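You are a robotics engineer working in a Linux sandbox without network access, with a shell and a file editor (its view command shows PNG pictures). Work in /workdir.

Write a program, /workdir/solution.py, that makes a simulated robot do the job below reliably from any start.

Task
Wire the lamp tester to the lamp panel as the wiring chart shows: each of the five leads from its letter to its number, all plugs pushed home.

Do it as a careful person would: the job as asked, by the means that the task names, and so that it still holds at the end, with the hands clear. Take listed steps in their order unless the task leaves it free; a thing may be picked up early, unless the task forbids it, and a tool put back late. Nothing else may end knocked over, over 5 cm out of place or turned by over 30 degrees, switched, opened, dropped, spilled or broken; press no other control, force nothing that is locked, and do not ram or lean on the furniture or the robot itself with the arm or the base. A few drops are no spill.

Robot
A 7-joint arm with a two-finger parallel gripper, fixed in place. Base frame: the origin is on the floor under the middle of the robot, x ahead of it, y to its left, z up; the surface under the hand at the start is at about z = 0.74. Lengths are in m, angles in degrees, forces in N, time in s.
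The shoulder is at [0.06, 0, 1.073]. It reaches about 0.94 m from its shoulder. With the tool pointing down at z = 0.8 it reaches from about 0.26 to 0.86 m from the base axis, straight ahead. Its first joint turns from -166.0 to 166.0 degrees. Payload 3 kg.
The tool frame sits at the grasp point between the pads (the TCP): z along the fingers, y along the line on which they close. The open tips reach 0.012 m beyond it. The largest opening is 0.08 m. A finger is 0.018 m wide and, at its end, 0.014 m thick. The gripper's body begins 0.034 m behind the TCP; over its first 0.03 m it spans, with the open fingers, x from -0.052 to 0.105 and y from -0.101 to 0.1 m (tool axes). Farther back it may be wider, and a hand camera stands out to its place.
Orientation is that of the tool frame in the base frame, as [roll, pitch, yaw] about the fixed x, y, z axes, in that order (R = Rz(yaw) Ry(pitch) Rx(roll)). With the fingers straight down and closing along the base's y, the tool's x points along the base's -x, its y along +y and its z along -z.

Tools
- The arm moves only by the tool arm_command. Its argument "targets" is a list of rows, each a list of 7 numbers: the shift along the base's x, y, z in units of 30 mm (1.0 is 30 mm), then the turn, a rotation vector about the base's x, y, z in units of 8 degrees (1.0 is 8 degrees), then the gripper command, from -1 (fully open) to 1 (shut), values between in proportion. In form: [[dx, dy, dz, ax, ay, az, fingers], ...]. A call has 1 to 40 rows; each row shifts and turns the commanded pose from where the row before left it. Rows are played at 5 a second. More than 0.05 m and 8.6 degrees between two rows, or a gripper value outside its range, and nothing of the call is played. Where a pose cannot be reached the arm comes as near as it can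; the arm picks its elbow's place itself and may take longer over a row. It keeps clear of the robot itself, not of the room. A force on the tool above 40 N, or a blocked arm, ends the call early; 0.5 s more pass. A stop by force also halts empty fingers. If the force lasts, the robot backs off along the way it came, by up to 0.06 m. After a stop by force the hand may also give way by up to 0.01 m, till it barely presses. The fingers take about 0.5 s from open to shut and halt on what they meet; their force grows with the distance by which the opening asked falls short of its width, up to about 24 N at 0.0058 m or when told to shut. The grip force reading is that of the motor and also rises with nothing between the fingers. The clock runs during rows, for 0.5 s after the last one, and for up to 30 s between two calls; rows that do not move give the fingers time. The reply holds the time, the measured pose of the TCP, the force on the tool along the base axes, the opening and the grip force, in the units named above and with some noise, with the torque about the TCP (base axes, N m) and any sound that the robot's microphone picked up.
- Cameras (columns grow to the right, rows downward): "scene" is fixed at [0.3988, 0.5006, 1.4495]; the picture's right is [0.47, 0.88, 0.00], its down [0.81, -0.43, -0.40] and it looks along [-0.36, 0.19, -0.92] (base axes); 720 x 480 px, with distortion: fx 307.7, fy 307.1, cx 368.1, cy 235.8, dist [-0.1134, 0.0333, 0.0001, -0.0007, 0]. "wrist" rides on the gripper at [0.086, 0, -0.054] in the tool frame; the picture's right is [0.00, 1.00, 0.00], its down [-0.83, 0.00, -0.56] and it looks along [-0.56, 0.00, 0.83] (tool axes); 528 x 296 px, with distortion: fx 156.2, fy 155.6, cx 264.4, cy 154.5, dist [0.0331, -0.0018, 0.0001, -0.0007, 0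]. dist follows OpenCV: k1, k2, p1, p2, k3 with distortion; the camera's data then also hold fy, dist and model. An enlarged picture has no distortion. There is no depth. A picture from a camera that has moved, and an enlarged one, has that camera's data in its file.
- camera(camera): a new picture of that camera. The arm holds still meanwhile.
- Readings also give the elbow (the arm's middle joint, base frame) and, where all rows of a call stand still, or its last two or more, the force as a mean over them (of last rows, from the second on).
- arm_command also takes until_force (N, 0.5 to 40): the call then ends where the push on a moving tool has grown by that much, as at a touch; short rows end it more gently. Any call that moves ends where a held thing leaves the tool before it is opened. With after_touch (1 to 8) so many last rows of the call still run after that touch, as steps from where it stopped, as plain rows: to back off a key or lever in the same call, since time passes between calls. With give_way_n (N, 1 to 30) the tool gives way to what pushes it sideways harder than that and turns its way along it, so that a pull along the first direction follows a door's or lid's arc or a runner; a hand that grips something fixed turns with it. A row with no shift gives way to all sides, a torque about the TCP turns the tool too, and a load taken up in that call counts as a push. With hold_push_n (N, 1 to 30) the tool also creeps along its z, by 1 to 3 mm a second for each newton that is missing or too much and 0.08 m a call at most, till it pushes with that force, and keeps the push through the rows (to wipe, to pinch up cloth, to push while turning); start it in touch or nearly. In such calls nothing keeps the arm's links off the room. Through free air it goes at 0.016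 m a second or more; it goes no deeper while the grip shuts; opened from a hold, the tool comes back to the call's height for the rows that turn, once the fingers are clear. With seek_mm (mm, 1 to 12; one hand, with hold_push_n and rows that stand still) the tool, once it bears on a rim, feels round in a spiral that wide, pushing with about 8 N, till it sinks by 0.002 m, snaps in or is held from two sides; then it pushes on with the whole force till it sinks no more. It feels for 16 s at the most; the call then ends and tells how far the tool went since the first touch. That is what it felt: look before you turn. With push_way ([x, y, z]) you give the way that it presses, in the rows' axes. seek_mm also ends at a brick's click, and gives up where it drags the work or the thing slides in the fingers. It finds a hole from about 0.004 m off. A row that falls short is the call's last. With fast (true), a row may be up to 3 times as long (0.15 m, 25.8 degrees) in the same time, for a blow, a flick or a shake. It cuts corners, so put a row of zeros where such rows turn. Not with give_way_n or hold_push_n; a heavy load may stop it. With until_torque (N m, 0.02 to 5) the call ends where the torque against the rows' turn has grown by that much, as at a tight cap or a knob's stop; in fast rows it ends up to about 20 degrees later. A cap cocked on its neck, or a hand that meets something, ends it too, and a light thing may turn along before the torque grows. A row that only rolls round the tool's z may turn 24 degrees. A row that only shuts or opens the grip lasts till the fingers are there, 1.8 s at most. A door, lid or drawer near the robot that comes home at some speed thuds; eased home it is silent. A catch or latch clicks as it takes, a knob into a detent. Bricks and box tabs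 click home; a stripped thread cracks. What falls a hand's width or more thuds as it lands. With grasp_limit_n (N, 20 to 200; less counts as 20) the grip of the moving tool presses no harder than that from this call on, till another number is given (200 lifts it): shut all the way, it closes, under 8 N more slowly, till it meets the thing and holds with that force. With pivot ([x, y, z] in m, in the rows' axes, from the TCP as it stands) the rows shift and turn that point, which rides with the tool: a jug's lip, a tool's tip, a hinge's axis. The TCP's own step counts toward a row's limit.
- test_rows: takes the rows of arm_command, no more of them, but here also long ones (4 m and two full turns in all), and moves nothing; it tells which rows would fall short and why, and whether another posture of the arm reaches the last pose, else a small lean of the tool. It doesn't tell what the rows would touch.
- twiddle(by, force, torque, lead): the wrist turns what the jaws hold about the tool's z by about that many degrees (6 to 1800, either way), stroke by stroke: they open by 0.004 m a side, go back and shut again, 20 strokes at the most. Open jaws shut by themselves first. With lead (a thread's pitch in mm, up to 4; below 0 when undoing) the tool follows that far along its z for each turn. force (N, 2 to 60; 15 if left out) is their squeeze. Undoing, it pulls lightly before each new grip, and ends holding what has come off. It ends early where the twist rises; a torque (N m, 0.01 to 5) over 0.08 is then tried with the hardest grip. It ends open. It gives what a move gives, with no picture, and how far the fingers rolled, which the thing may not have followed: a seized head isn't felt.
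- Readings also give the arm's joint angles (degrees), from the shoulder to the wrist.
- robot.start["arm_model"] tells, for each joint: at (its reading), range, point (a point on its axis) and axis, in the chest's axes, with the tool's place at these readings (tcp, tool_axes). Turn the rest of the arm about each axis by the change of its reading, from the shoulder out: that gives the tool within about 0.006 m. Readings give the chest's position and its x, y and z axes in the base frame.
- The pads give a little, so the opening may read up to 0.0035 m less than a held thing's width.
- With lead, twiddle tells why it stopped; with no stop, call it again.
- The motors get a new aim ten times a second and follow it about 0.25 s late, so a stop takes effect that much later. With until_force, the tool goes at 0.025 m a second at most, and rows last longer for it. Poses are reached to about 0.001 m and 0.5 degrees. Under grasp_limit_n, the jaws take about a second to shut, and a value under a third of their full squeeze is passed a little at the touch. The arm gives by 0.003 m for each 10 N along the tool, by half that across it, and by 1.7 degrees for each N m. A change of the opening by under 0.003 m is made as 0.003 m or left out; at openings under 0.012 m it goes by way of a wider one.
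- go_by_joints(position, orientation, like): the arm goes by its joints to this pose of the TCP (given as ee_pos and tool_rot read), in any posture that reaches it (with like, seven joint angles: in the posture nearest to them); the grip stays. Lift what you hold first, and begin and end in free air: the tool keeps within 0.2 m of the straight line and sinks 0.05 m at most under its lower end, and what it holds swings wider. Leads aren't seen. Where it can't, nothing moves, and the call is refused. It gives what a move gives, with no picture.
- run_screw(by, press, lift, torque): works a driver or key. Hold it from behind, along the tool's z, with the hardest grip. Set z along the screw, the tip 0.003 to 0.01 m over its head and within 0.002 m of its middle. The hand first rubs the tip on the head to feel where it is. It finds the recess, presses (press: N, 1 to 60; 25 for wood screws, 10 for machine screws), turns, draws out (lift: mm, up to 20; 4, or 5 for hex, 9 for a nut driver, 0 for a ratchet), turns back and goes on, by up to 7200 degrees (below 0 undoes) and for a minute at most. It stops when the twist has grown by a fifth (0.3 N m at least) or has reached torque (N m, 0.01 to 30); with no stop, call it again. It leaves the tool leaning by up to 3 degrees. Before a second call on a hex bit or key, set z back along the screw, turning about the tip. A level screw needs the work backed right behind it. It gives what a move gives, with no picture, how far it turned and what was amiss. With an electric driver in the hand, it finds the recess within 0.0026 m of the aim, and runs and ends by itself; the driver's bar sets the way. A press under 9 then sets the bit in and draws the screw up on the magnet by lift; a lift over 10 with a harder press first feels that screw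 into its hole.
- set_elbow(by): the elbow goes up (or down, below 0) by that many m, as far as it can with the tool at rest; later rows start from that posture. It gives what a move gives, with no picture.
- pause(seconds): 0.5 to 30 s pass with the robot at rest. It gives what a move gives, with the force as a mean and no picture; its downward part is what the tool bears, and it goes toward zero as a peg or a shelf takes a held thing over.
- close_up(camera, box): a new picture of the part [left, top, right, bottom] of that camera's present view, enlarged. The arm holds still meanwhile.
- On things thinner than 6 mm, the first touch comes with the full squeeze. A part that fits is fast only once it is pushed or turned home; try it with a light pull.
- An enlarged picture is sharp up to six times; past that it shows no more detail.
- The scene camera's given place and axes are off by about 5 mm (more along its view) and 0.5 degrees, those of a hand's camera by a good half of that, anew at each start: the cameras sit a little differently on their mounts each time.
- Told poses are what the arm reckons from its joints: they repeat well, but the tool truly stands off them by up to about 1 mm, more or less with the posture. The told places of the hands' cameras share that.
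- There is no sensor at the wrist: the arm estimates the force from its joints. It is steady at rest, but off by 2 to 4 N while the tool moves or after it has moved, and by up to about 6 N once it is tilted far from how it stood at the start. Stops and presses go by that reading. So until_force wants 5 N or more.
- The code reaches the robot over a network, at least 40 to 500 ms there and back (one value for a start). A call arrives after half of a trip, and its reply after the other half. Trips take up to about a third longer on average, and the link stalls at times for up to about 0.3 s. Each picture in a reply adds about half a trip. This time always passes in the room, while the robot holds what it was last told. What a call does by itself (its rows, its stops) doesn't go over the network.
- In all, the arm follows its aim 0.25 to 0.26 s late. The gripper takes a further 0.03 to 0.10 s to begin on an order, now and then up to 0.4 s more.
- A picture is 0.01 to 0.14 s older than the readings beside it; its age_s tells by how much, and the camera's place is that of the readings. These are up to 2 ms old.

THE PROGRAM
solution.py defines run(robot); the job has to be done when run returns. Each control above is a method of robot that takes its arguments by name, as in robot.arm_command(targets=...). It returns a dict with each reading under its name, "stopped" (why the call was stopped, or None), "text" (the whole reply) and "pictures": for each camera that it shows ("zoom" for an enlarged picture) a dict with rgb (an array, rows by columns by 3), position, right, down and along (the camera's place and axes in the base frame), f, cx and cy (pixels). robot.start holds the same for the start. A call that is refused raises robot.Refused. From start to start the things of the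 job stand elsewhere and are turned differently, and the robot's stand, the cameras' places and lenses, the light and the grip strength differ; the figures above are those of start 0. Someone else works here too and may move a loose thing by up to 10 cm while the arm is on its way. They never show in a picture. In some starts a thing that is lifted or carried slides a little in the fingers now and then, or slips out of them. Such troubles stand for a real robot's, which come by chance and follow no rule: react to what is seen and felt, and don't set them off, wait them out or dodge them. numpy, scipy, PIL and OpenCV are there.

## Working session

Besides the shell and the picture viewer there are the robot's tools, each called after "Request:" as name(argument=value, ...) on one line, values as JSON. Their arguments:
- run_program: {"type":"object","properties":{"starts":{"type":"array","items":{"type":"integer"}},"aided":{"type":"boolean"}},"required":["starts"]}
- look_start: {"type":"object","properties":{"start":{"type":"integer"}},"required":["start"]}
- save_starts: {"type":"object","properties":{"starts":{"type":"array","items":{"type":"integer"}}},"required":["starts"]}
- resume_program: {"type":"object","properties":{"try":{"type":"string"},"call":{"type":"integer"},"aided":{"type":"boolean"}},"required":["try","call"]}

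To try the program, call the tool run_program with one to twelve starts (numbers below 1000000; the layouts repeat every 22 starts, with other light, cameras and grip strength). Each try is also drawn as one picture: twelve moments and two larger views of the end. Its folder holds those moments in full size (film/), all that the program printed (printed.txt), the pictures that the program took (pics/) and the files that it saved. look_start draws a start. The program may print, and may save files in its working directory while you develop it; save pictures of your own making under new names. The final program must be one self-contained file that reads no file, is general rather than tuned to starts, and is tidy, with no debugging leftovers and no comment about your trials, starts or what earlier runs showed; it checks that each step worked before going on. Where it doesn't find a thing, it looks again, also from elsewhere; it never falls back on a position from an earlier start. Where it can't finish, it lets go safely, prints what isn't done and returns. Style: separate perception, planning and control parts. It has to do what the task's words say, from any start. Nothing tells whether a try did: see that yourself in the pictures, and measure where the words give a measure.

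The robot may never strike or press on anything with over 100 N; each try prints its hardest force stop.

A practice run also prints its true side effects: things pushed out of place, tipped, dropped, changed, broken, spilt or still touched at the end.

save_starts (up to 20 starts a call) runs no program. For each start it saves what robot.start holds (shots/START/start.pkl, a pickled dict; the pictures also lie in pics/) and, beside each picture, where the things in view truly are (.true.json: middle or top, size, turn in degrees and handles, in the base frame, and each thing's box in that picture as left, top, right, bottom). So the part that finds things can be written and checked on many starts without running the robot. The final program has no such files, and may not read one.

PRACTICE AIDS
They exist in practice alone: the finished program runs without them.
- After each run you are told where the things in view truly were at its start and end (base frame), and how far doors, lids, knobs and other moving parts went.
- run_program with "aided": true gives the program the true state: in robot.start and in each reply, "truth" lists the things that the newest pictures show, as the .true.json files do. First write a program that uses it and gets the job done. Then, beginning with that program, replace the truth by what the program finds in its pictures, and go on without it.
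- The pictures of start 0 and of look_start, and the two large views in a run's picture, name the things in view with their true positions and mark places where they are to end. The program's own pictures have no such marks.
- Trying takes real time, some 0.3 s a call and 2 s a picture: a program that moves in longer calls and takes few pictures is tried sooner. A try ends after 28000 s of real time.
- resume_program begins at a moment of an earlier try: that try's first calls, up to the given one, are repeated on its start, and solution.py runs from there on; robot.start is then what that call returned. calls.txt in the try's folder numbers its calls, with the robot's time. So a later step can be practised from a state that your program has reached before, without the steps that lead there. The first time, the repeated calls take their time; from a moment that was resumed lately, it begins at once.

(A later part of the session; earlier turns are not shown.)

```bash
cd /workdir && sed -n 1,400p src/50_plan.py
```

```text
# ======================================================================================
# Planning
# ======================================================================================

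HAND_BLOCKS = [((-0.022, -0.103, -0.060), (0.022, 0.103, -0.034)),
               ((-0.031, -0.103, -0.110), (0.031, 0.103, -0.060)),
               ((-0.053, -0.025, -0.081), (-0.022, 0.025, -0.045)),
               ((0.022, -0.018, -0.091), (0.111, 0.018, -0.051))]
TRAVEL_HEIGHT, CARRY_HEIGHT = 0.108, 0.072
LOW_TIPS, HIGH_TIPS, CORD_TIPS = 0.0012, 0.0044, 0.0004
OVERTRAVEL = 0.016
USUAL_TILT = 29.0
USUAL_HOLD = Pose(np.array([-0.006, 0.0, 0.0095]), 0.0, USUAL_TILT).frame.holding(Frame.level(np.zeros(3), 0.0))
DRAPE_KNEE, DRAPE_LEG = 0.075, 0.167
HANG_TILT, HANG_HEIGHT, LAY_RUN = 95.0, 0.478, 0.12
TRAIL = np.array([0.0, -0.015, -0.03, -0.045])


@cache
def hand_points(opening):
    """Points all over the outside of the hand, in the tool frame."""
    points = []
    for low, high in finger_blocks(opening) + HAND_BLOCKS:
        spans = [np.linspace(a, b, int((b - a) / 0.006) + 2) for a, b in zip(low, high)]
        grid = np.reshape(np.meshgrid(*spans), (3, -1)).T
        points.append(grid[((grid == low) | (grid == high)).any(1)])
    return np.vstack(points)


def pad_drop(tilt):
    """How far the pads' lowest corner lies below the TCP."""
    return 0.012 * np.cos(np.radians(tilt)) + 0.009 * np.sin(np.radians(tilt))


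def pad_span(tilt, height):
    """From where to where, ahead of the TCP, the pads reach within that height of their tips."""
    sine, cosine = np.sin(np.radians(tilt)), np.cos(np.radians(tilt))
    corner = 0.012 * sine - 0.009 * cosine
    return corner - height * sine / cosine, corner + min(height * cosine / max(sine, 1e-6), 0.018 * cosine)


class Room:
    """The bench, the boxes and their sockets: what the hand must clear and where it can go."""

    def __init__(self, boxes, sockets, shoulder):
        self.boxes, self.sockets, self.shoulder = boxes, sockets, shoulder
        self.heading = boxes[0].heading + wrap(boxes[1].heading - boxes[0].heading) / 2
        self.front = Frame.level((boxes[0].centre + boxes[1].centre) / 2 - UP * SOCKET_HEIGHT, self.heading)
        self.bench = self.front.origin[2]

    @property
    def filled(self):
        return [socket for socket in self.sockets if socket.filled]

    @property
    def wired(self):
        """The colours of the leads that have both plugs in."""
        return [colour for colour in COLOURS if all(socket.filled for socket in self.ends(colour))]

    def ends(self, colour):
        return [socket for socket in self.sockets if socket.colour == colour]

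    def partner(self, socket):
        return next(other for other in self.ends(socket.colour) if other is not socket)

    def spot(self, right, out, height=0.0):
        """A point to the right of the boxes' middle, out from their fronts and above the bench."""
        return self.front.at([-out, -right, height])

    def right(self, point):
        return -self.front.local(point)[..., 1]

    def out(self, point):
        return -self.front.local(point)[..., 0]

    def raised(self, pose, height):
        return pose.shifted(UP * (self.bench + height - pose.position[2]))

    def unwound(self, heading, point):
        """That heading as the wrist must turn to it over the point."""
        least = heading_of(point) + 20.0
        return least + (heading - least) % 360.0

    def stretch(self, pose):
        """How far the wrist is from the shoulder in the pose."""
        tool = pose.axes[:, 2]
        flange = pose.position - 0.21 * tool - self.shoulder
        along = flange @ tool
        return np.hypot(along, np.linalg.norm(flange - along * tool) - 0.088)

    def reaches(self, pose):
        """Whether the arm is long enough for the pose and its wrist turns that far."""
        turn = pose.heading - heading_of(pose.position)
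        return self.stretch(pose) < 0.713 and 44.0 - 0.4 * pose.tilt < turn < 375.0

    def clearance(self, pose, opening, plugged):
        """How far the hand, coming down into the pose, stays from the boxes and from plugs in those sockets."""
        points = pose.frame.at(hand_points(round(opening, 3)))
        gaps = []
        for box in self.boxes:
            local = Frame.level(box.centre, box.heading).local(points)
            beyond = np.column_stack([-local[:, 0], np.abs(local[:, 1]) - BOX_LENGTH / 2,
                                      local[:, 2] - (LAMP_HEIGHT - SOCKET_HEIGHT)])
            gaps.append(beyond.max(1).min())
        for socket in plugged:
            local = socket.mouth.local(points)
            local[:, 2] = np.maximum(local[:, 2], 0.0)
            for length, radius in ((2 * BODY_HALF, PLUG_RADIUS), (BODY_HALF - BOOT_END, 0.003)):
                beside = local - np.outer(np.clip(local[:, 0], radius - length, 0.0), [1.0, 0.0, 0.0])
                gaps.append(np.linalg.norm(beside, axis=1).min() - radius + 0.001)
        return min(gaps)

    def free(self, pose, opening):
        """Whether the hand can come down into the pose and rise from it again."""
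        return (self.reaches(pose) and self.stretch(self.raised(pose, TRAVEL_HEIGHT)) > 0.235
                and self.clearance(pose, opening, self.filled) > 0.004)

    def leaning(self, pose_at):
        """The first pose in reach as the wrist leans more and more to either side, or None."""
        poses = (pose_at(side * lean) for lean in range(0, 29, 2) for side in (1.0, -1.0))
        return next((pose for pose in poses if self.reaches(pose)), None)

    def plugging(self, socket, held=USUAL_HOLD):
        """The pose that holds a plug home in the socket, leaning no more than the reach asks for."""
        pitch = np.degrees(np.arctan2(held.axes[2, 0], held.axes[0, 0]))
        heading = self.unwound(socket.heading, socket.mouth.origin)
        pushed = self.leaning(lambda lean: Pose(UP, heading, pitch, lean).placing(
            held.origin, socket.plug(-OVERTRAVEL).origin))
        return pushed and pushed.placing(held.origin, socket.plug().origin)

    def aloft(self, point, height, tilt=HANG_TILT):
        """The pose that high over the point, or as little to the left of it as the reach asks for."""
        for left in np.arange(0.0, 0.5, 0.02):
            position = self.spot(self.right(point) - left, self.out(point), height)
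            pose = self.leaning(lambda lean: Pose(position, self.unwound(self.heading, position), tilt, lean))
            if pose is not None:
                return pose
        raise Trouble("there is no room to lift the lead")

    def drape(self, colour):
        """The corners of the V in which a lead comes to lie once both its plugs are in."""
        first, second = [socket.mouth.origin for socket in self.ends(colour)]
        out = -level(self.heading)
        depth = np.sqrt(max(DRAPE_LEG ** 2 - ((second - first) ** 2).sum() / 4, 0.0))
        return np.array([first, first + DRAPE_KNEE * out, (first + second) / 2 + (DRAPE_KNEE + depth) * out,
                         second + DRAPE_KNEE * out, second])

    def drape_gaps(self, bench, colours):
        """How far each cell of a map lies outside the Vs of those leads."""
        inside = np.zeros(bench.sheet.shape, np.uint8)
        for colour in colours:
            cv2.fillPoly(inside, [np.round(bench.sheet.cells(self.drape(colour))).astype(np.int32)], 1)
        return bench.distances(inside > 0)

    def snugness(self, bench, cord_gaps, trails, sockets):
        """From 0 to 1 for each row of points, how near plugged cords or plugs in those sockets come to it."""
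        gaps = bench.read(cord_gaps, trails)
        for socket in sockets:
            ahead, aside, _ = np.moveaxis(socket.mouth.local(trails), -1, 0)
            gaps = np.minimum(gaps, np.hypot(aside, np.maximum(-ahead - 0.05, 0.0)) - 0.012)
        return ramp(-gaps.min(-1), -0.035, -0.018)

    def is_cramped(self, socket):
        """Whether the hand has to lean so far at the socket that other plugs would be in its way."""
        pose, others = self.plugging(socket), [other for other in self.sockets if other is not socket]
        return pose is not None and self.clearance(pose, 0.02, others) < 0.004


@dataclass
class Grasp:
    """A way to take hold of a lead at or near one of its plugs.

    The open fingers come down at entry and slide from there to pose, which pushes crossing
    cords and neighbours off the plug. lying is where the plug is taken to be once the pads have lined it up,
    or once its cord is drawn straight. It is drawn back by draw before it is lifted. along is
    how far along the cord the fingers are from the plug, or 0 where they take the plug itself.
    """
    plug: Plug
    entry: Pose
    pose: Pose
    opening: float
    lying: Frame
    draw: float
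    cost: float
    along: float = 0.0

    @property
    def on_cord(self):
        return self.along > 0.0

    @property
    def held(self):
        """The plug in the tool frame."""
        return self.pose.frame.holding(self.lying)


class Grasps:
    """The ways to take one plug, rated by what lies round it and by what has been tried there."""

    def __init__(self, room, bench, plug, tried):
        self.room, self.bench, self.plug, self.tried = room, bench, plug, tried
        loose = not bench.hanging[plug.colour].any()
        self.cord = bench.cord(plug.colour, plug.at(BOOT_END), plug.heading + 180.0, 0.36 if loose else 0.24)
        own = (bench.stroke(plug.at(np.array([-0.010, 0.020])), 0.018) | bench.stroke(self.cord[:60], 0.008)
               | bench.stroke(np.vstack([plug.at(-0.010), self.cord[:2]]), 0.012))
        pin = bench.stroke(plug.at(np.array([0.017, 0.023])), 0.008)
        shades = {colour: lead * ~pin for colour, lead in bench.leads.items()}
        shades[plug.colour] = bench.plumbed(plug.colour, bench.shades[plug.colour] * ~own)
        leads = np.max(list(shades.values()), axis=0)
        hanging = np.max([shades[colour] * (bench.hanging[colour] > 0.01) for colour in COLOURS], axis=0)
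        bulky = bench.opened((leads > 0.5) | (bench.foreign & ~own), 0.009)
        bulky |= (bench.grey > 0.5) & (bench.distances(bulky) < 0.012) & ~own & bench.top
        spine = bench.stroke(plug.at(np.array([BOOT_END - 0.004, 0.012])), 0.005)
        riding = np.max([shade * (bench.distances(bench.opened(shade > 0.5, 0.002) & spine) < 0.03)
                         for shade in shades.values()], axis=0)
        self.body_layers = np.float32([leads, hanging, bulky, riding, 0.0 * leads])
        harmful = np.max([shade for colour, shade in shades.items() if colour != plug.colour or not loose], axis=0)
        self.cord_layers = np.float32([harmful, hanging, bulky, riding, bench.leads[plug.colour]])
        aheads = np.arange(0.0, 0.0341, 0.002)
        across = np.array([bench.read(leads, plug.at(aheads, left)) for left in (-0.005, 0.0, 0.005)])
        self.foremost_crossing = aheads[across.mean(0) > 0.25].max(initial=-1.0)

    def clutter(self, layers, point, heading, tilt, opening, tips, slide=0.0):
        """What would get under the fingers, which costs up to 1, or between them, which costs 3.

        The layers show leads, cords that hang from sockets, bulky things, cords that ride on the plug
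        and the cord that is to be taken.
        """
        outer = opening / 2 + 0.016
        ahead, aside = np.meshgrid(np.arange(-0.024 - slide, 0.0181, 0.001), np.arange(-outer, outer, 0.001))
        points = Frame.level(point, heading).at(np.dstack([ahead, aside, 0.0 * ahead]))
        cells = self.bench.sheet.cells(points).astype(np.float32)
        leads, hanging, bulky, riding, taken = (cv2.remap(layer, cells, None, cv2.INTER_LINEAR) for layer in layers)

        def within(height, swept=0.0):
            back, front = pad_span(tilt, height)
            return (ahead > back - swept - 0.0015) & (ahead < front + 0.0015)
        areas, weights = np.transpose([
            (leads[within(0.003)].sum() / 20.0, 1.0 if tips < 0.004 else 0.15),
            (taken[within(0.003) & (np.abs(aside) > opening / 2)].sum() / 20.0, 0.7),
            (leads[within(0.003, slide)].sum() / 60.0, 0.1 * (slide > 0.0)),
            (leads[within(0.014) & (np.abs(aside) < 0.005)].sum() / 20.0, 3.0),
            (hanging[within(0.028)].sum() / 25.0, 0.4),
            (hanging[within(0.028) & (np.abs(aside) < opening / 2 + 0.002)].sum() / 20.0, 2.0),
            (riding[within(0.014) & (np.abs(aside) < opening / 2 + 0.002)].sum() / 20.0, 2.0),
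            (bulky[within(0.014)].sum() / 20.0, 3.0),
            (bulky[within(0.014, slide)].sum() / 200.0, 0.2 * (slide > 0.0))])
        return float((np.minimum(areas, 1.0) + 0.05 * areas) @ weights)

    def pose(self, point, heading, tilt, tips):
        position = np.array([*point[:2], self.room.bench + tips + pad_drop(tilt)])
        return Pose(position, self.room.unwound(heading, point), tilt)

    def repetition(self, pose):
        """What it costs that grasps like this one have been tried before."""
        return sum(0.5 * np.exp(-(np.linalg.norm(old.position - pose.position) / 0.006) ** 2
                                - ((old.heading - pose.heading) / 25.0) ** 2) for old in self.tried)

    def on_body(self, offset, skew, tilt, tips, cost, slide=0.0):
        plug, slant = self.plug, (skew + 90.0) % 180.0 - 90.0
        angle = np.radians(abs(slant))
        opening = 2 * (PLUG_RADIUS / np.cos(angle) + 0.014 * np.tan(angle) + 0.004)
        pose = self.pose(plug.at(offset), plug.heading + skew, tilt, tips)
        entry = pose.shifted(slide * level(plug.heading))
        lying = Frame.level(plug.at(offset) - offset * level(plug.heading + slant), plug.heading + slant)
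        cost += (self.clutter(self.body_layers, plug.at(offset + slide), pose.heading, tilt, opening, tips, slide)
                 + self.repetition(entry) + 0.4 * angle + 0.2 * (tips > LOW_TIPS) + 2.0 * ramp(-plug.score, -0.75, -0.55))
        draw = 0.036 if self.foremost_crossing > offset + slide else 0.008
        return Grasp(plug, entry, pose, opening, lying, draw, cost)

    def on_cord(self, index, skew, tilt):
        """The fingers open just wide enough for the piece of cord that passes between them."""
        plug, piece = self.plug, self.cord[max(index - 3, 0):index + 4]
        across = Frame.level(self.cord[index], heading_of(piece[0] - piece[-1]) + skew)
        aside = across.local(piece)[:, 1]
        point, opening = across.at([0.0, (aside.min() + aside.max()) / 2, 0.0]), np.ptp(aside) + 0.013
        pose = self.pose(point, heading_of(across.axes[:, 0]), tilt, CORD_TIPS)
        heading = heading_of(plug.centre - point)
        along = 0.004 * index - BOOT_END
        length = max((np.linalg.norm(plug.centre - point) + along) / 2, along - 0.03)
        cost = (1.5 * self.clutter(self.cord_layers, point, pose.heading, tilt, opening, CORD_TIPS)
                + self.repetition(pose) + 0.3 + 0.002 * index + 0.004 * tilt + 10.0 * opening)
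        return Grasp(plug, pose, pose, opening, Frame.level(point + length * level(heading), heading), 0.008, cost, along)

    def in_room(self, grasps):
        for grasp in sorted(grasps, key=lambda grasp: grasp.cost):
            if (self.room.free(grasp.pose, grasp.opening) and self.room.free(grasp.entry, grasp.opening)
                    and (grasp.on_cord or self.room.out(grasp.lying.at([PIN_END, 0.0, 0.0])) > -0.003)):
                yield grasp

    def for_plugging(self, socket, most_turn):
        """Grasps from which the plug can go into the socket with no more than that turn, best first."""
        ways = [(offset, 0.0) for offset in (-0.0035, -0.006, -0.0085, -0.011)]
        ways += [(-0.006, slide) for slide in (0.01, 0.017, 0.024, 0.031, 0.042, 0.054)]
        grasps = [self.on_body(offset, skew, tilt, tips, slide=slide, cost=12.0 * abs(offset + 0.006)
                               + 0.006 * abs(tilt - USUAL_TILT) + 0.1 * (slide > 0.0) + 5.0 * slide)
                  for offset, slide in ways for skew in range(-36, 37, 12)
                  for tilt in (22.0, USUAL_TILT, 38.0) for tips in (LOW_TIPS, HIGH_TIPS)]
        for grasp in self.in_room(grasps):
            end = self.room.plugging(socket, grasp.held)
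            if end is not None and abs(end.heading - grasp.pose.heading) < most_turn:
                yield grasp

    def for_carrying(self):
        """Grasps by which the plug can be laid elsewhere, best first."""
        return self.in_room(self.on_body(offset, skew + flip, tilt, tips, 0.5 + 10.0 * abs(offset + 0.003)
                                         + 0.002 * tilt + 0.0005 * flip)
                            for offset in (-0.011, -0.006, 0.0, 0.006, 0.011) for skew in (-20, 0, 20)
                            for flip in (0, 180) for tilt in (0.0, 25.0) for tips in (LOW_TIPS, HIGH_TIPS))

    def for_dragging(self):
        """Grasps on the cord, by which the plug can be drawn out from under other leads: the best at each place."""
        bench = self.bench
        lying = ((bench.read(bench.hanging[self.plug.colour], self.cord) < 0.01)
                 | (np.arange(len(self.cord)) < 12)) & (bench.read(bench.distances(~bench.top), self.cord) > 0.008)
        for index, flip in product(range(2, len(self.cord) - 2, 2), (0, 180)):
            if lying[index]:
                yield from islice(self.in_room(self.on_cord(index, flip + skew, tilt)
                                               for skew in (0, -30, 30) for tilt in (0.0, 25.0)), 1)


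@dataclass
class Job:
    """A plug and the socket that it is to go into.

    other_end is where the lead's other plug is, if that is known. With afresh, the whole lead
    is lifted clear on the way and laid back on top of the others. source is the socket that
    the plug has to be pulled out of first, if any.
    """
    plug: Plug
    socket: Socket
    other_end: Frame | None
    afresh: bool
    source: Socket | None = None

    @property
    def most_turn(self):
        return 360.0 if self.afresh else 130.0


class Spots:
    """The places where a plug may be left, so that it can be plugged in from there."""

    def __init__(self, room, bench, job):
        self.room, self.bench, self.job = room, bench, job
        colour = job.plug.colour
        barred = bench.opened(bench.foreign | ~bench.top, 0.002)
        others = np.max([lead for other, lead in bench.leads.items() if other != colour], axis=0)
        self.space = bench.distances(barred | bench.opened((others > 0.5) | ~bench.seen, 0.002))
        self.safety, self.crowded = bench.distances(barred), bench.distances(bench.foreign) < 0.03
        self.cord_gaps = bench.cord_gaps(colour)
        self.by_plugs = bench.distances(bench.opened(others > 0.5, 0.009)) < 0.015
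        self.left_edge, self.front_edge = room.right(bench.points[bench.top]).min(), room.out(bench.points[bench.top]).max()
        self.cover = ramp(-room.drape_gaps(bench, room.wired), -0.055, -0.02)
        centres = np.array([room.spot(right, out, PLUG_RADIUS) for right in np.arange(-0.21, 0.225, 0.01)
                            for out in np.arange(0.06, 0.295, 0.01)])
        self.centres = centres[bench.read(self.safety, centres) > 0.025]

    def badness(self, centres, pointing):
        """How badly plugs would lie there: close to other things, or where plugged cords come to lie."""
        bench = self.bench
        gaps = np.min([bench.read(self.space, centres + ahead * pointing) for ahead in (-0.025, -0.008, 0.008)], 0)
        trails = centres[:, None] + TRAIL[:, None] * pointing[:, None]
        snug = np.maximum(self.room.snugness(bench, self.cord_gaps, trails, self.room.filled),
                          bench.read(self.cover, centres))
        return 40.0 * np.maximum(0.028 - gaps, 0.0) + 0.5 * snug

    def costs(self, grasp, centres, headings):
        """A good spot is clear and near. On the way the hand crosses no plugged cord, sweeps no plug along
        and stays over the bench. The less sure a grasp is to hold just one lead, the shorter the way has to be.
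        """
        room, bench, plug, start = self.room, self.bench, grasp.plug, grasp.pose.position
        pointing = np.column_stack([np.cos(np.radians(headings)), np.sin(np.radians(headings)), 0.0 * headings])
        hands = centres + grasp.lying.local(start)[0] * pointing
        ways = start + (hands - start)[:, None] * np.linspace(0.0, 1.1, 70)[:, None]
        tracks = plug.centre + (centres - plug.centre)[:, None] * np.linspace(0.1, 1.0, 20)[:, None]
        travel = np.linalg.norm(hands - start, axis=1)
        astray = np.max([room.right(hands) - max(room.right(start), BOX_LENGTH + 0.02),
                         min(room.right(start), self.left_edge + 0.04) - room.right(hands),
                         room.out(hands) - self.front_edge, bench.read(self.crowded, hands),
                         ramp(grasp.cost, 1.5, 2.5) * (travel - 0.08), 0.0 * travel], axis=0)
        costs = (self.badness(centres, pointing) + 1.5 * np.linalg.norm(centres - plug.centre, axis=1)
                 + 0.001 * np.abs(wrap(headings - plug.heading)) + 0.003 * np.abs(wrap(headings - room.heading))
                 + 1.2 * bench.read(self.cord_gaps < 0.003, ways).max(1) + 100.0 * astray
                 + 0.6 * grasp.on_cord * bench.read(self.by_plugs, np.hstack([ways, tracks])).max(1))
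        return costs if self.job.other_end is None else costs + self.other_end_costs(grasp, centres, hands, travel)

    def other_end_costs(self, grasp, centres, hands, travel):
        """A plugged end must not be pulled tight. A loose one is drawn along, and has to lie well too.

        A loose lead is best pulled by its bend, as cord beyond the fingers would buckle.
        If much of its cord came to hang over the bench's edge, it would slide off.
        """
        room, other = self.room, self.job.other_end
        span = np.linalg.norm(other.origin - hands, axis=1)
        slack = LEAD_LENGTH - grasp.along - span
        costs = 0.3 * ((room.right(centres) - room.right(other.origin))
                       * (room.right(grasp.plug.centre) - room.right(other.origin)) < 0.0)
        if any(socket.filled for socket in room.ends(grasp.plug.colour)):
            return costs + 2.0 * np.maximum(0.2 - slack, 0.0) + 100.0 * np.maximum(0.1 - slack, 0.0)
```

```bash
cd /workdir && sed -n 400,530p src/50_plan.py; cat src/60_arm.py
```

```text
            return costs + 2.0 * np.maximum(0.2 - slack, 0.0) + 100.0 * np.maximum(0.1 - slack, 0.0)
        pointing = (other.origin - hands) / span[:, None]
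        twins = other.origin + pointing * np.minimum(slack - 0.012, 0.0)[:, None]
        drawn = slack < 0.0
        beside = np.maximum(0.04 - np.linalg.norm(twins - centres, axis=1), 0.0) * np.where(drawn, 10.0, 40.0)
        beyond = max(abs(LEAD_LENGTH / 2 - grasp.along) - 0.015, 0.0)
        overhang = LEAD_LENGTH + room.out(centres) + room.out(twins) - 2.0 * self.front_edge
        return (costs + 25.0 * travel * beyond + beside + 0.7 * self.badness(twins, pointing)
                + 5.0 * np.maximum(overhang - 0.08, 0.0) + 100.0 * np.maximum(overhang - 0.16, 0.0)
                + 100.0 * (drawn & (self.bench.read(self.safety, twins) < 0.025)))

    def best(self, grasp):
        """The whole cost of moving the plug by this grasp, the grasp and the pose to let go in; or None."""
        room, plug, centres = self.room, grasp.plug, self.centres
        centres = centres[np.linalg.norm(plug.centre - centres, axis=1) > 0.03]
        if grasp.on_cord:
            pulled = np.degrees(np.arctan2(*(plug.centre - centres)[:, 1::-1].T))
            usable = np.abs(wrap(pulled - heading_of(plug.centre - grasp.pose.position))) < 60.0
            centres, headings = centres[usable], pulled[usable]
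        else:
            centres, headings = np.repeat(centres, 3, 0), room.heading + np.tile([-20.0, 0.0, 20.0], len(centres))
        costs = self.costs(grasp, centres, headings) if len(centres) else np.zeros(0)
        height = grasp.pose.position[2] - room.bench + (0.006 if grasp.on_cord else 0.001)
        for n in np.argsort(costs)[:100]:
            turn = wrap(headings[n] - heading_of(grasp.lying.axes[:, 0]))
            pose = replace(grasp.pose, heading=grasp.pose.heading + turn).placing(grasp.held.origin, centres[n])
            pose = room.raised(pose, height)
            again = Pose(centres[n] + 0.01 * UP, room.unwound(headings[n], centres[n]), USUAL_TILT)
            if costs[n] < 5.0 and room.free(pose, grasp.opening) and room.free(again, 0.02):
                return grasp.cost + costs[n], grasp, pose
        return None

    def landing(self):
        """The clearest place to let the far plug of a hanging lead down on, with its cord leading towards the socket."""
        room, socket = self.room, self.job.socket
        heading = room.heading + 80.0
        centres = self.centres[(np.abs(room.out(self.centres) - 0.27) < 0.015) & (room.right(self.centres) < 0.03)]
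        pointing = np.tile(level(heading), (len(centres), 1))
        lengths = np.linalg.norm(centres - LAY_RUN * pointing - socket.mouth.origin, axis=1) + LAY_RUN
        costs = (self.badness(centres, pointing) + self.badness(centres - 0.03 * pointing, pointing)
                 + 10.0 * np.maximum(lengths - LEAD_LENGTH + 0.02, 0.0)
                 + 3.0 * np.abs(room.right(socket.mouth.origin) - room.right(centres) - 0.22))
        return Frame.level(centres[np.argmin(costs)], heading)

    def moves(self, grasps):
        return list(filter(None, map(self.best, grasps)))


class Planner:
    """Chooses what to do next, and remembers what has not worked."""

    def __init__(self, room):
        self.room = room
        self.tried, self.attempts, self.phantoms = [], [], []
        self.cramped = [socket for socket in room.sockets if room.is_cramped(socket)]

    def tries(self, colour):
        return sum(plug.colour == colour for plug in self.attempts)

    def forget(self, colour):
        """Forgets the troubles with a lead that now lies otherwise."""
        self.attempts = [plug for plug in self.attempts if plug.colour != colour]
        self.phantoms = [plug for plug in self.phantoms if plug.colour != colour]

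    def trust(self, plug):
        """How sure it is that a plug lies there, given the close looks that have not shown one."""
        return plug.score - 0.2 * plug.count_in(self.phantoms)

    def loose_plugs(self, bench, colour):
        """What is seen of a lead's plugs on the bench, the most promising first."""
        return sorted((plug for plug in bench.plugs(colour) if self.trust(plug) > 0.15),
                      key=lambda plug: 0.03 * plug.count_in(self.attempts) - self.trust(plug))

    def first_end(self, bench, plugs):
        """The cost and the job of beginning a lead. It is laid afresh and goes to the panel first."""
        socket, options = self.room.ends(plugs[0].colour)[1], []
        for plug in plugs:
            job = Job(plug, socket, next((other.frame for other in plugs if other is not plug), None), True)
            direct = next(Grasps(self.room, bench, plug, self.tried).for_plugging(socket, job.most_turn), None)
            cost = min(direct.cost if direct else np.inf, 1.5) + 0.4 * plug.count_in(self.attempts)
            options.append((cost - 20.0 * (socket in self.cramped), job))
        return min(options, key=lambda option: option[0])

    def second_end(self, bench, filled):
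        """The job of finishing a lead. Where its free plug is not to be had, the lead is pulled out again."""
        plugs, weary = self.loose_plugs(bench, filled.colour), self.tries(filled.colour) >= 3
        if plugs and self.trust(plugs[0]) > 0.55 and not weary:
            return Job(plugs[0], self.room.partner(filled), filled.plug(), False)
        plug = Plug(filled.colour, filled.plug().origin, filled.heading, 1.0 if weary else 0.55)
        return Job(plug, self.room.ends(filled.colour)[1], None, True, filled)

    def next_job(self, bench):
        """Finishes a lead, or begins the first of the order in which the fewest cords come to lie over loose plugs."""
        room = self.room
        for socket in room.filled:
            if not room.partner(socket).filled:
                return self.second_end(bench, socket)
        seen = [self.loose_plugs(bench, colour)[:2] for colour in COLOURS if colour not in room.wired]
        loose = {plugs[0].colour: plugs for plugs in seen if plugs}
        starts = {colour: self.first_end(bench, plugs) for colour, plugs in loose.items()}
        shades = {colour: ramp(-room.drape_gaps(bench, [colour]), -0.04, -0.015) for colour in COLOURS}
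        cover = {(colour, later): bench.read(shades[colour], [plug.centre for plug in loose[later]]).sum()
                 for colour, later in product(COLOURS, loose)}

        def cost(order):
            covers = [sum(cover[colour, later] for colour in (*room.wired, *order[:n])) for n, later in enumerate(order)]
            return starts[order[0]][0] + sum(0.4 * covered + 0.1 * covered ** 2 for covered in covers)
        return starts[min(permutations(loose), key=cost)[0]][1] if loose else None

    def ways(self, job, bench, near, plug):
        """Grasps for the job, best first, each with the pose to leave the plug in, or None to plug it in.

        bench is the view of the whole bench and near is the close one. plug is what that showed,
        or None; then the lead can still be taken by its cord. A lead that has one plug in can be
        pulled out again, so it needs no risky way.
        """
        room = self.room
        wide, ways, grasps = Grasps(room, bench, job.plug, self.tried), [], []
        if plug is not None:
            again = Grasps(room, bench, replace(plug, centre=bench.shown(plug.centre)), self.tried)
            wide = again if len(again.cord) > len(wide.cord) - 4 else wide
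            close = Grasps(room, near, plug, self.tried)
            grasps = [*islice(close.for_carrying(), 12), *close.for_dragging()]
            ways = [(grasp.cost, grasp, None) for grasp in islice(close.for_plugging(job.socket, job.most_turn), 12)]
        grasps = [grasp for grasp in (*grasps, *wide.for_dragging()) if plug or grasp.cost < 1.5]
        ways += [(cost + 0.15 * (self.tries(job.plug.colour) - 1), grasp, pose)
                 for cost, grasp, pose in Spots(room, bench, job).moves(grasps)]
        return [(grasp, pose) for cost, grasp, pose in sorted(ways, key=lambda way: way[0])
                if job.afresh or cost < 1.3]

# ======================================================================================
# Control
# ======================================================================================

class Arm:
    """Moves the tool through poses, works the fingers and takes pictures."""

    def __init__(self, robot):
        self.robot = robot
        self.reply = robot.start
        self.opening = float(robot.start["width"])
        self.mount = np.zeros(6)
        self.sounds = []
        self.shoulder = np.add(robot.start["chest position"], robot.start["arm_model"]["point"][1])
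        self.lens = robot.start["pictures"]["wrist"]
        self.camera_in_tool = self.frame.holding(camera_frame(self.lens))
        self.tool_in_camera = camera_frame(self.lens).holding(self.frame)
        azimuth = heading_of(self.position)
        heading = azimuth + (heading_of(self.axes[:, 0]) - azimuth - 40.0) % 360.0 + 40.0
        self.pose = Pose(self.position, heading)
        self.aim = (self.position, self.pose.axes)

    @property
    def position(self):
        return np.array(self.reply["ee_pos"], float)

    @property
    def axes(self):
        return Rotation.from_euler("xyz", self.reply["tool_rot"], degrees=True).as_matrix()

    @property
    def frame(self):
        return Frame(self.position, self.axes)

    @property
    def width(self):
        return float(self.reply["width"])

    @property
    def force(self):
        return np.array(self.reply["ft_force"], float)

    def row(self, shift=(0.0, 0.0, 0.0), turn=(0.0, 0.0, 0.0)):
        grip = float(np.clip(1.0 - self.opening / 0.04, -1.0, 1.0))
        return [*map(float, np.divide(shift, 0.03)), *map(float, np.divide(turn, 8.0)), grip]

    def steps(self, poses, stride, turn):
        """The poses that the rows end in, on the way through the given ones."""
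        steps, last = [], self.pose
        for pose in poses:
            angle = np.linalg.norm([pose.heading - last.heading, pose.tilt - last.tilt,
                                    pose.lean - last.lean])
            distance = np.linalg.norm(pose.position - last.position)
            count = int(max(1, np.ceil(distance / stride), np.ceil(angle / turn)))
            steps += [last.towards(pose, (n + 1) / count) for n in range(count)]
            last = pose
        return steps

    def rows(self, steps):
        rows, (position, axes) = [], self.aim
        for step in steps:
            turn = Rotation.from_matrix(step.axes @ axes.T).as_rotvec(degrees=True)
            rows.append(self.row(step.position - position, turn))
            position, axes = step.position, step.axes
        return rows

    def send(self, rows, **options):
        self.reply = self.robot.arm_command(targets=rows, **options)
        if self.reply.get("heard"):
            self.sounds += re.findall("[a-z]+", str(self.reply["heard"]))

    def heard(self, sound):
        """Whether that sound was heard since it was last asked for."""
        count = len(self.sounds)
        self.sounds = [other for other in self.sounds if other != sound]
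        return len(self.sounds) < count

    def in_reach(self, *poses):
        rows = self.rows(self.steps(poses, 0.06, 20.0))
        return len(rows) <= 40 and "every row is in reach" in self.robot.test_rows(targets=rows)["text"]

    def move(self, *poses, stride=0.03, turn=6.5, **options):
        """Goes through the poses; tells whether it got to the last without being stopped."""
        steps = self.steps(poses, stride, turn)
        for first in range(0, len(steps), 40):
            part = steps[first:first + 40]
            self.send(self.rows(part), **options)
            if self.reply["stopped"] or "out of reach" in self.reply["text"]:
                self.take_over(part)
                return False
            self.pose, self.aim = part[-1], (part[-1].position, part[-1].axes)
        return True

    def take_over(self, steps):
        """Goes on from where the tool truly is, after a move that fell short."""
        def miss(step):
            return (np.linalg.norm(step.position - self.position)
                    + 0.1 * np.linalg.norm(step.axes - self.axes))
        self.pose = replace(min([self.pose, *steps], key=miss), position=self.position)
        self.aim = (self.position, self.axes)

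    def go(self, *poses, **options):
        if not self.move(*poses, **options):
            raise Trouble(f"the arm fell short: {self.reply['stopped'] or 'out of reach'}")

    def settle(self):
        """Takes out what is left between the pose asked and the pose reached, in free air."""
        for _ in range(4):
            shift = np.linalg.norm(self.pose.position - self.position)
            turn = np.degrees(Rotation.from_matrix(self.pose.axes @ self.axes.T).magnitude())
            if shift < 0.0004 and turn < 0.5:
                return
            if shift > 0.04 or turn > 30.0:
                break
            self.aim = (self.position, self.axes)
            count = int(max(shift / 0.02, turn / 6.0)) + 1
            row = np.array(self.rows([self.pose])[0])
            row[:6] *= 0.85 / count
            self.send([row.tolist()] * count + [self.row()])
            self.aim = (self.pose.position, self.pose.axes)
        if np.linalg.norm(self.pose.position - self.position) > 0.002:
            raise Trouble("the arm is held off its aim")

    def ease(self):
        """Takes the aim back to where the tool is, so that it no longer presses."""
        self.move(replace(self.pose, position=self.position))

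    def rest(self):
        self.send([self.row()])

    def grip(self, opening):
        """Opens or shuts the fingers. A jolt halts them; then they are told once more."""
        if opening != self.opening:
            self.opening = opening
            self.rest()
            if self.reply["stopped"]:
                self.take_over([])
                self.rest()

    def look(self, points=None):
        """A view from the hand camera, enlarged as far as still shows all the points."""
        self.rest()
        if points is None:
            picture = self.robot.camera(camera="wrist")["pictures"]["wrist"]
        else:
            picture = self.robot.close_up(camera="wrist", box=self.zoom_box(points))["pictures"]["zoom"]
        return View(picture, self.mount, (camera_frame(picture).carrying(self.tool_in_camera), self.width))

    def zoom_box(self, points):
        camera = self.frame.carrying(self.camera_in_tool)
        told = dict(self.lens, position=camera.origin, **dict(zip(("right", "down", "along"), camera.axes.T)))
        size = np.array(self.lens["rgb"].shape[1::-1])
        pixels = np.clip(View(told, self.mount).pixels(points), 0, size)
        low, high = pixels.min(0), pixels.max(0)
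        half = size / 2 * np.clip(((high - low) / size).max(), 1 / 6, 1.0)
        middle = np.clip((low + high) / 2, half, size - half)
        return [int(round(edge)) for edge in (*(middle - half), *(middle + half))]
```

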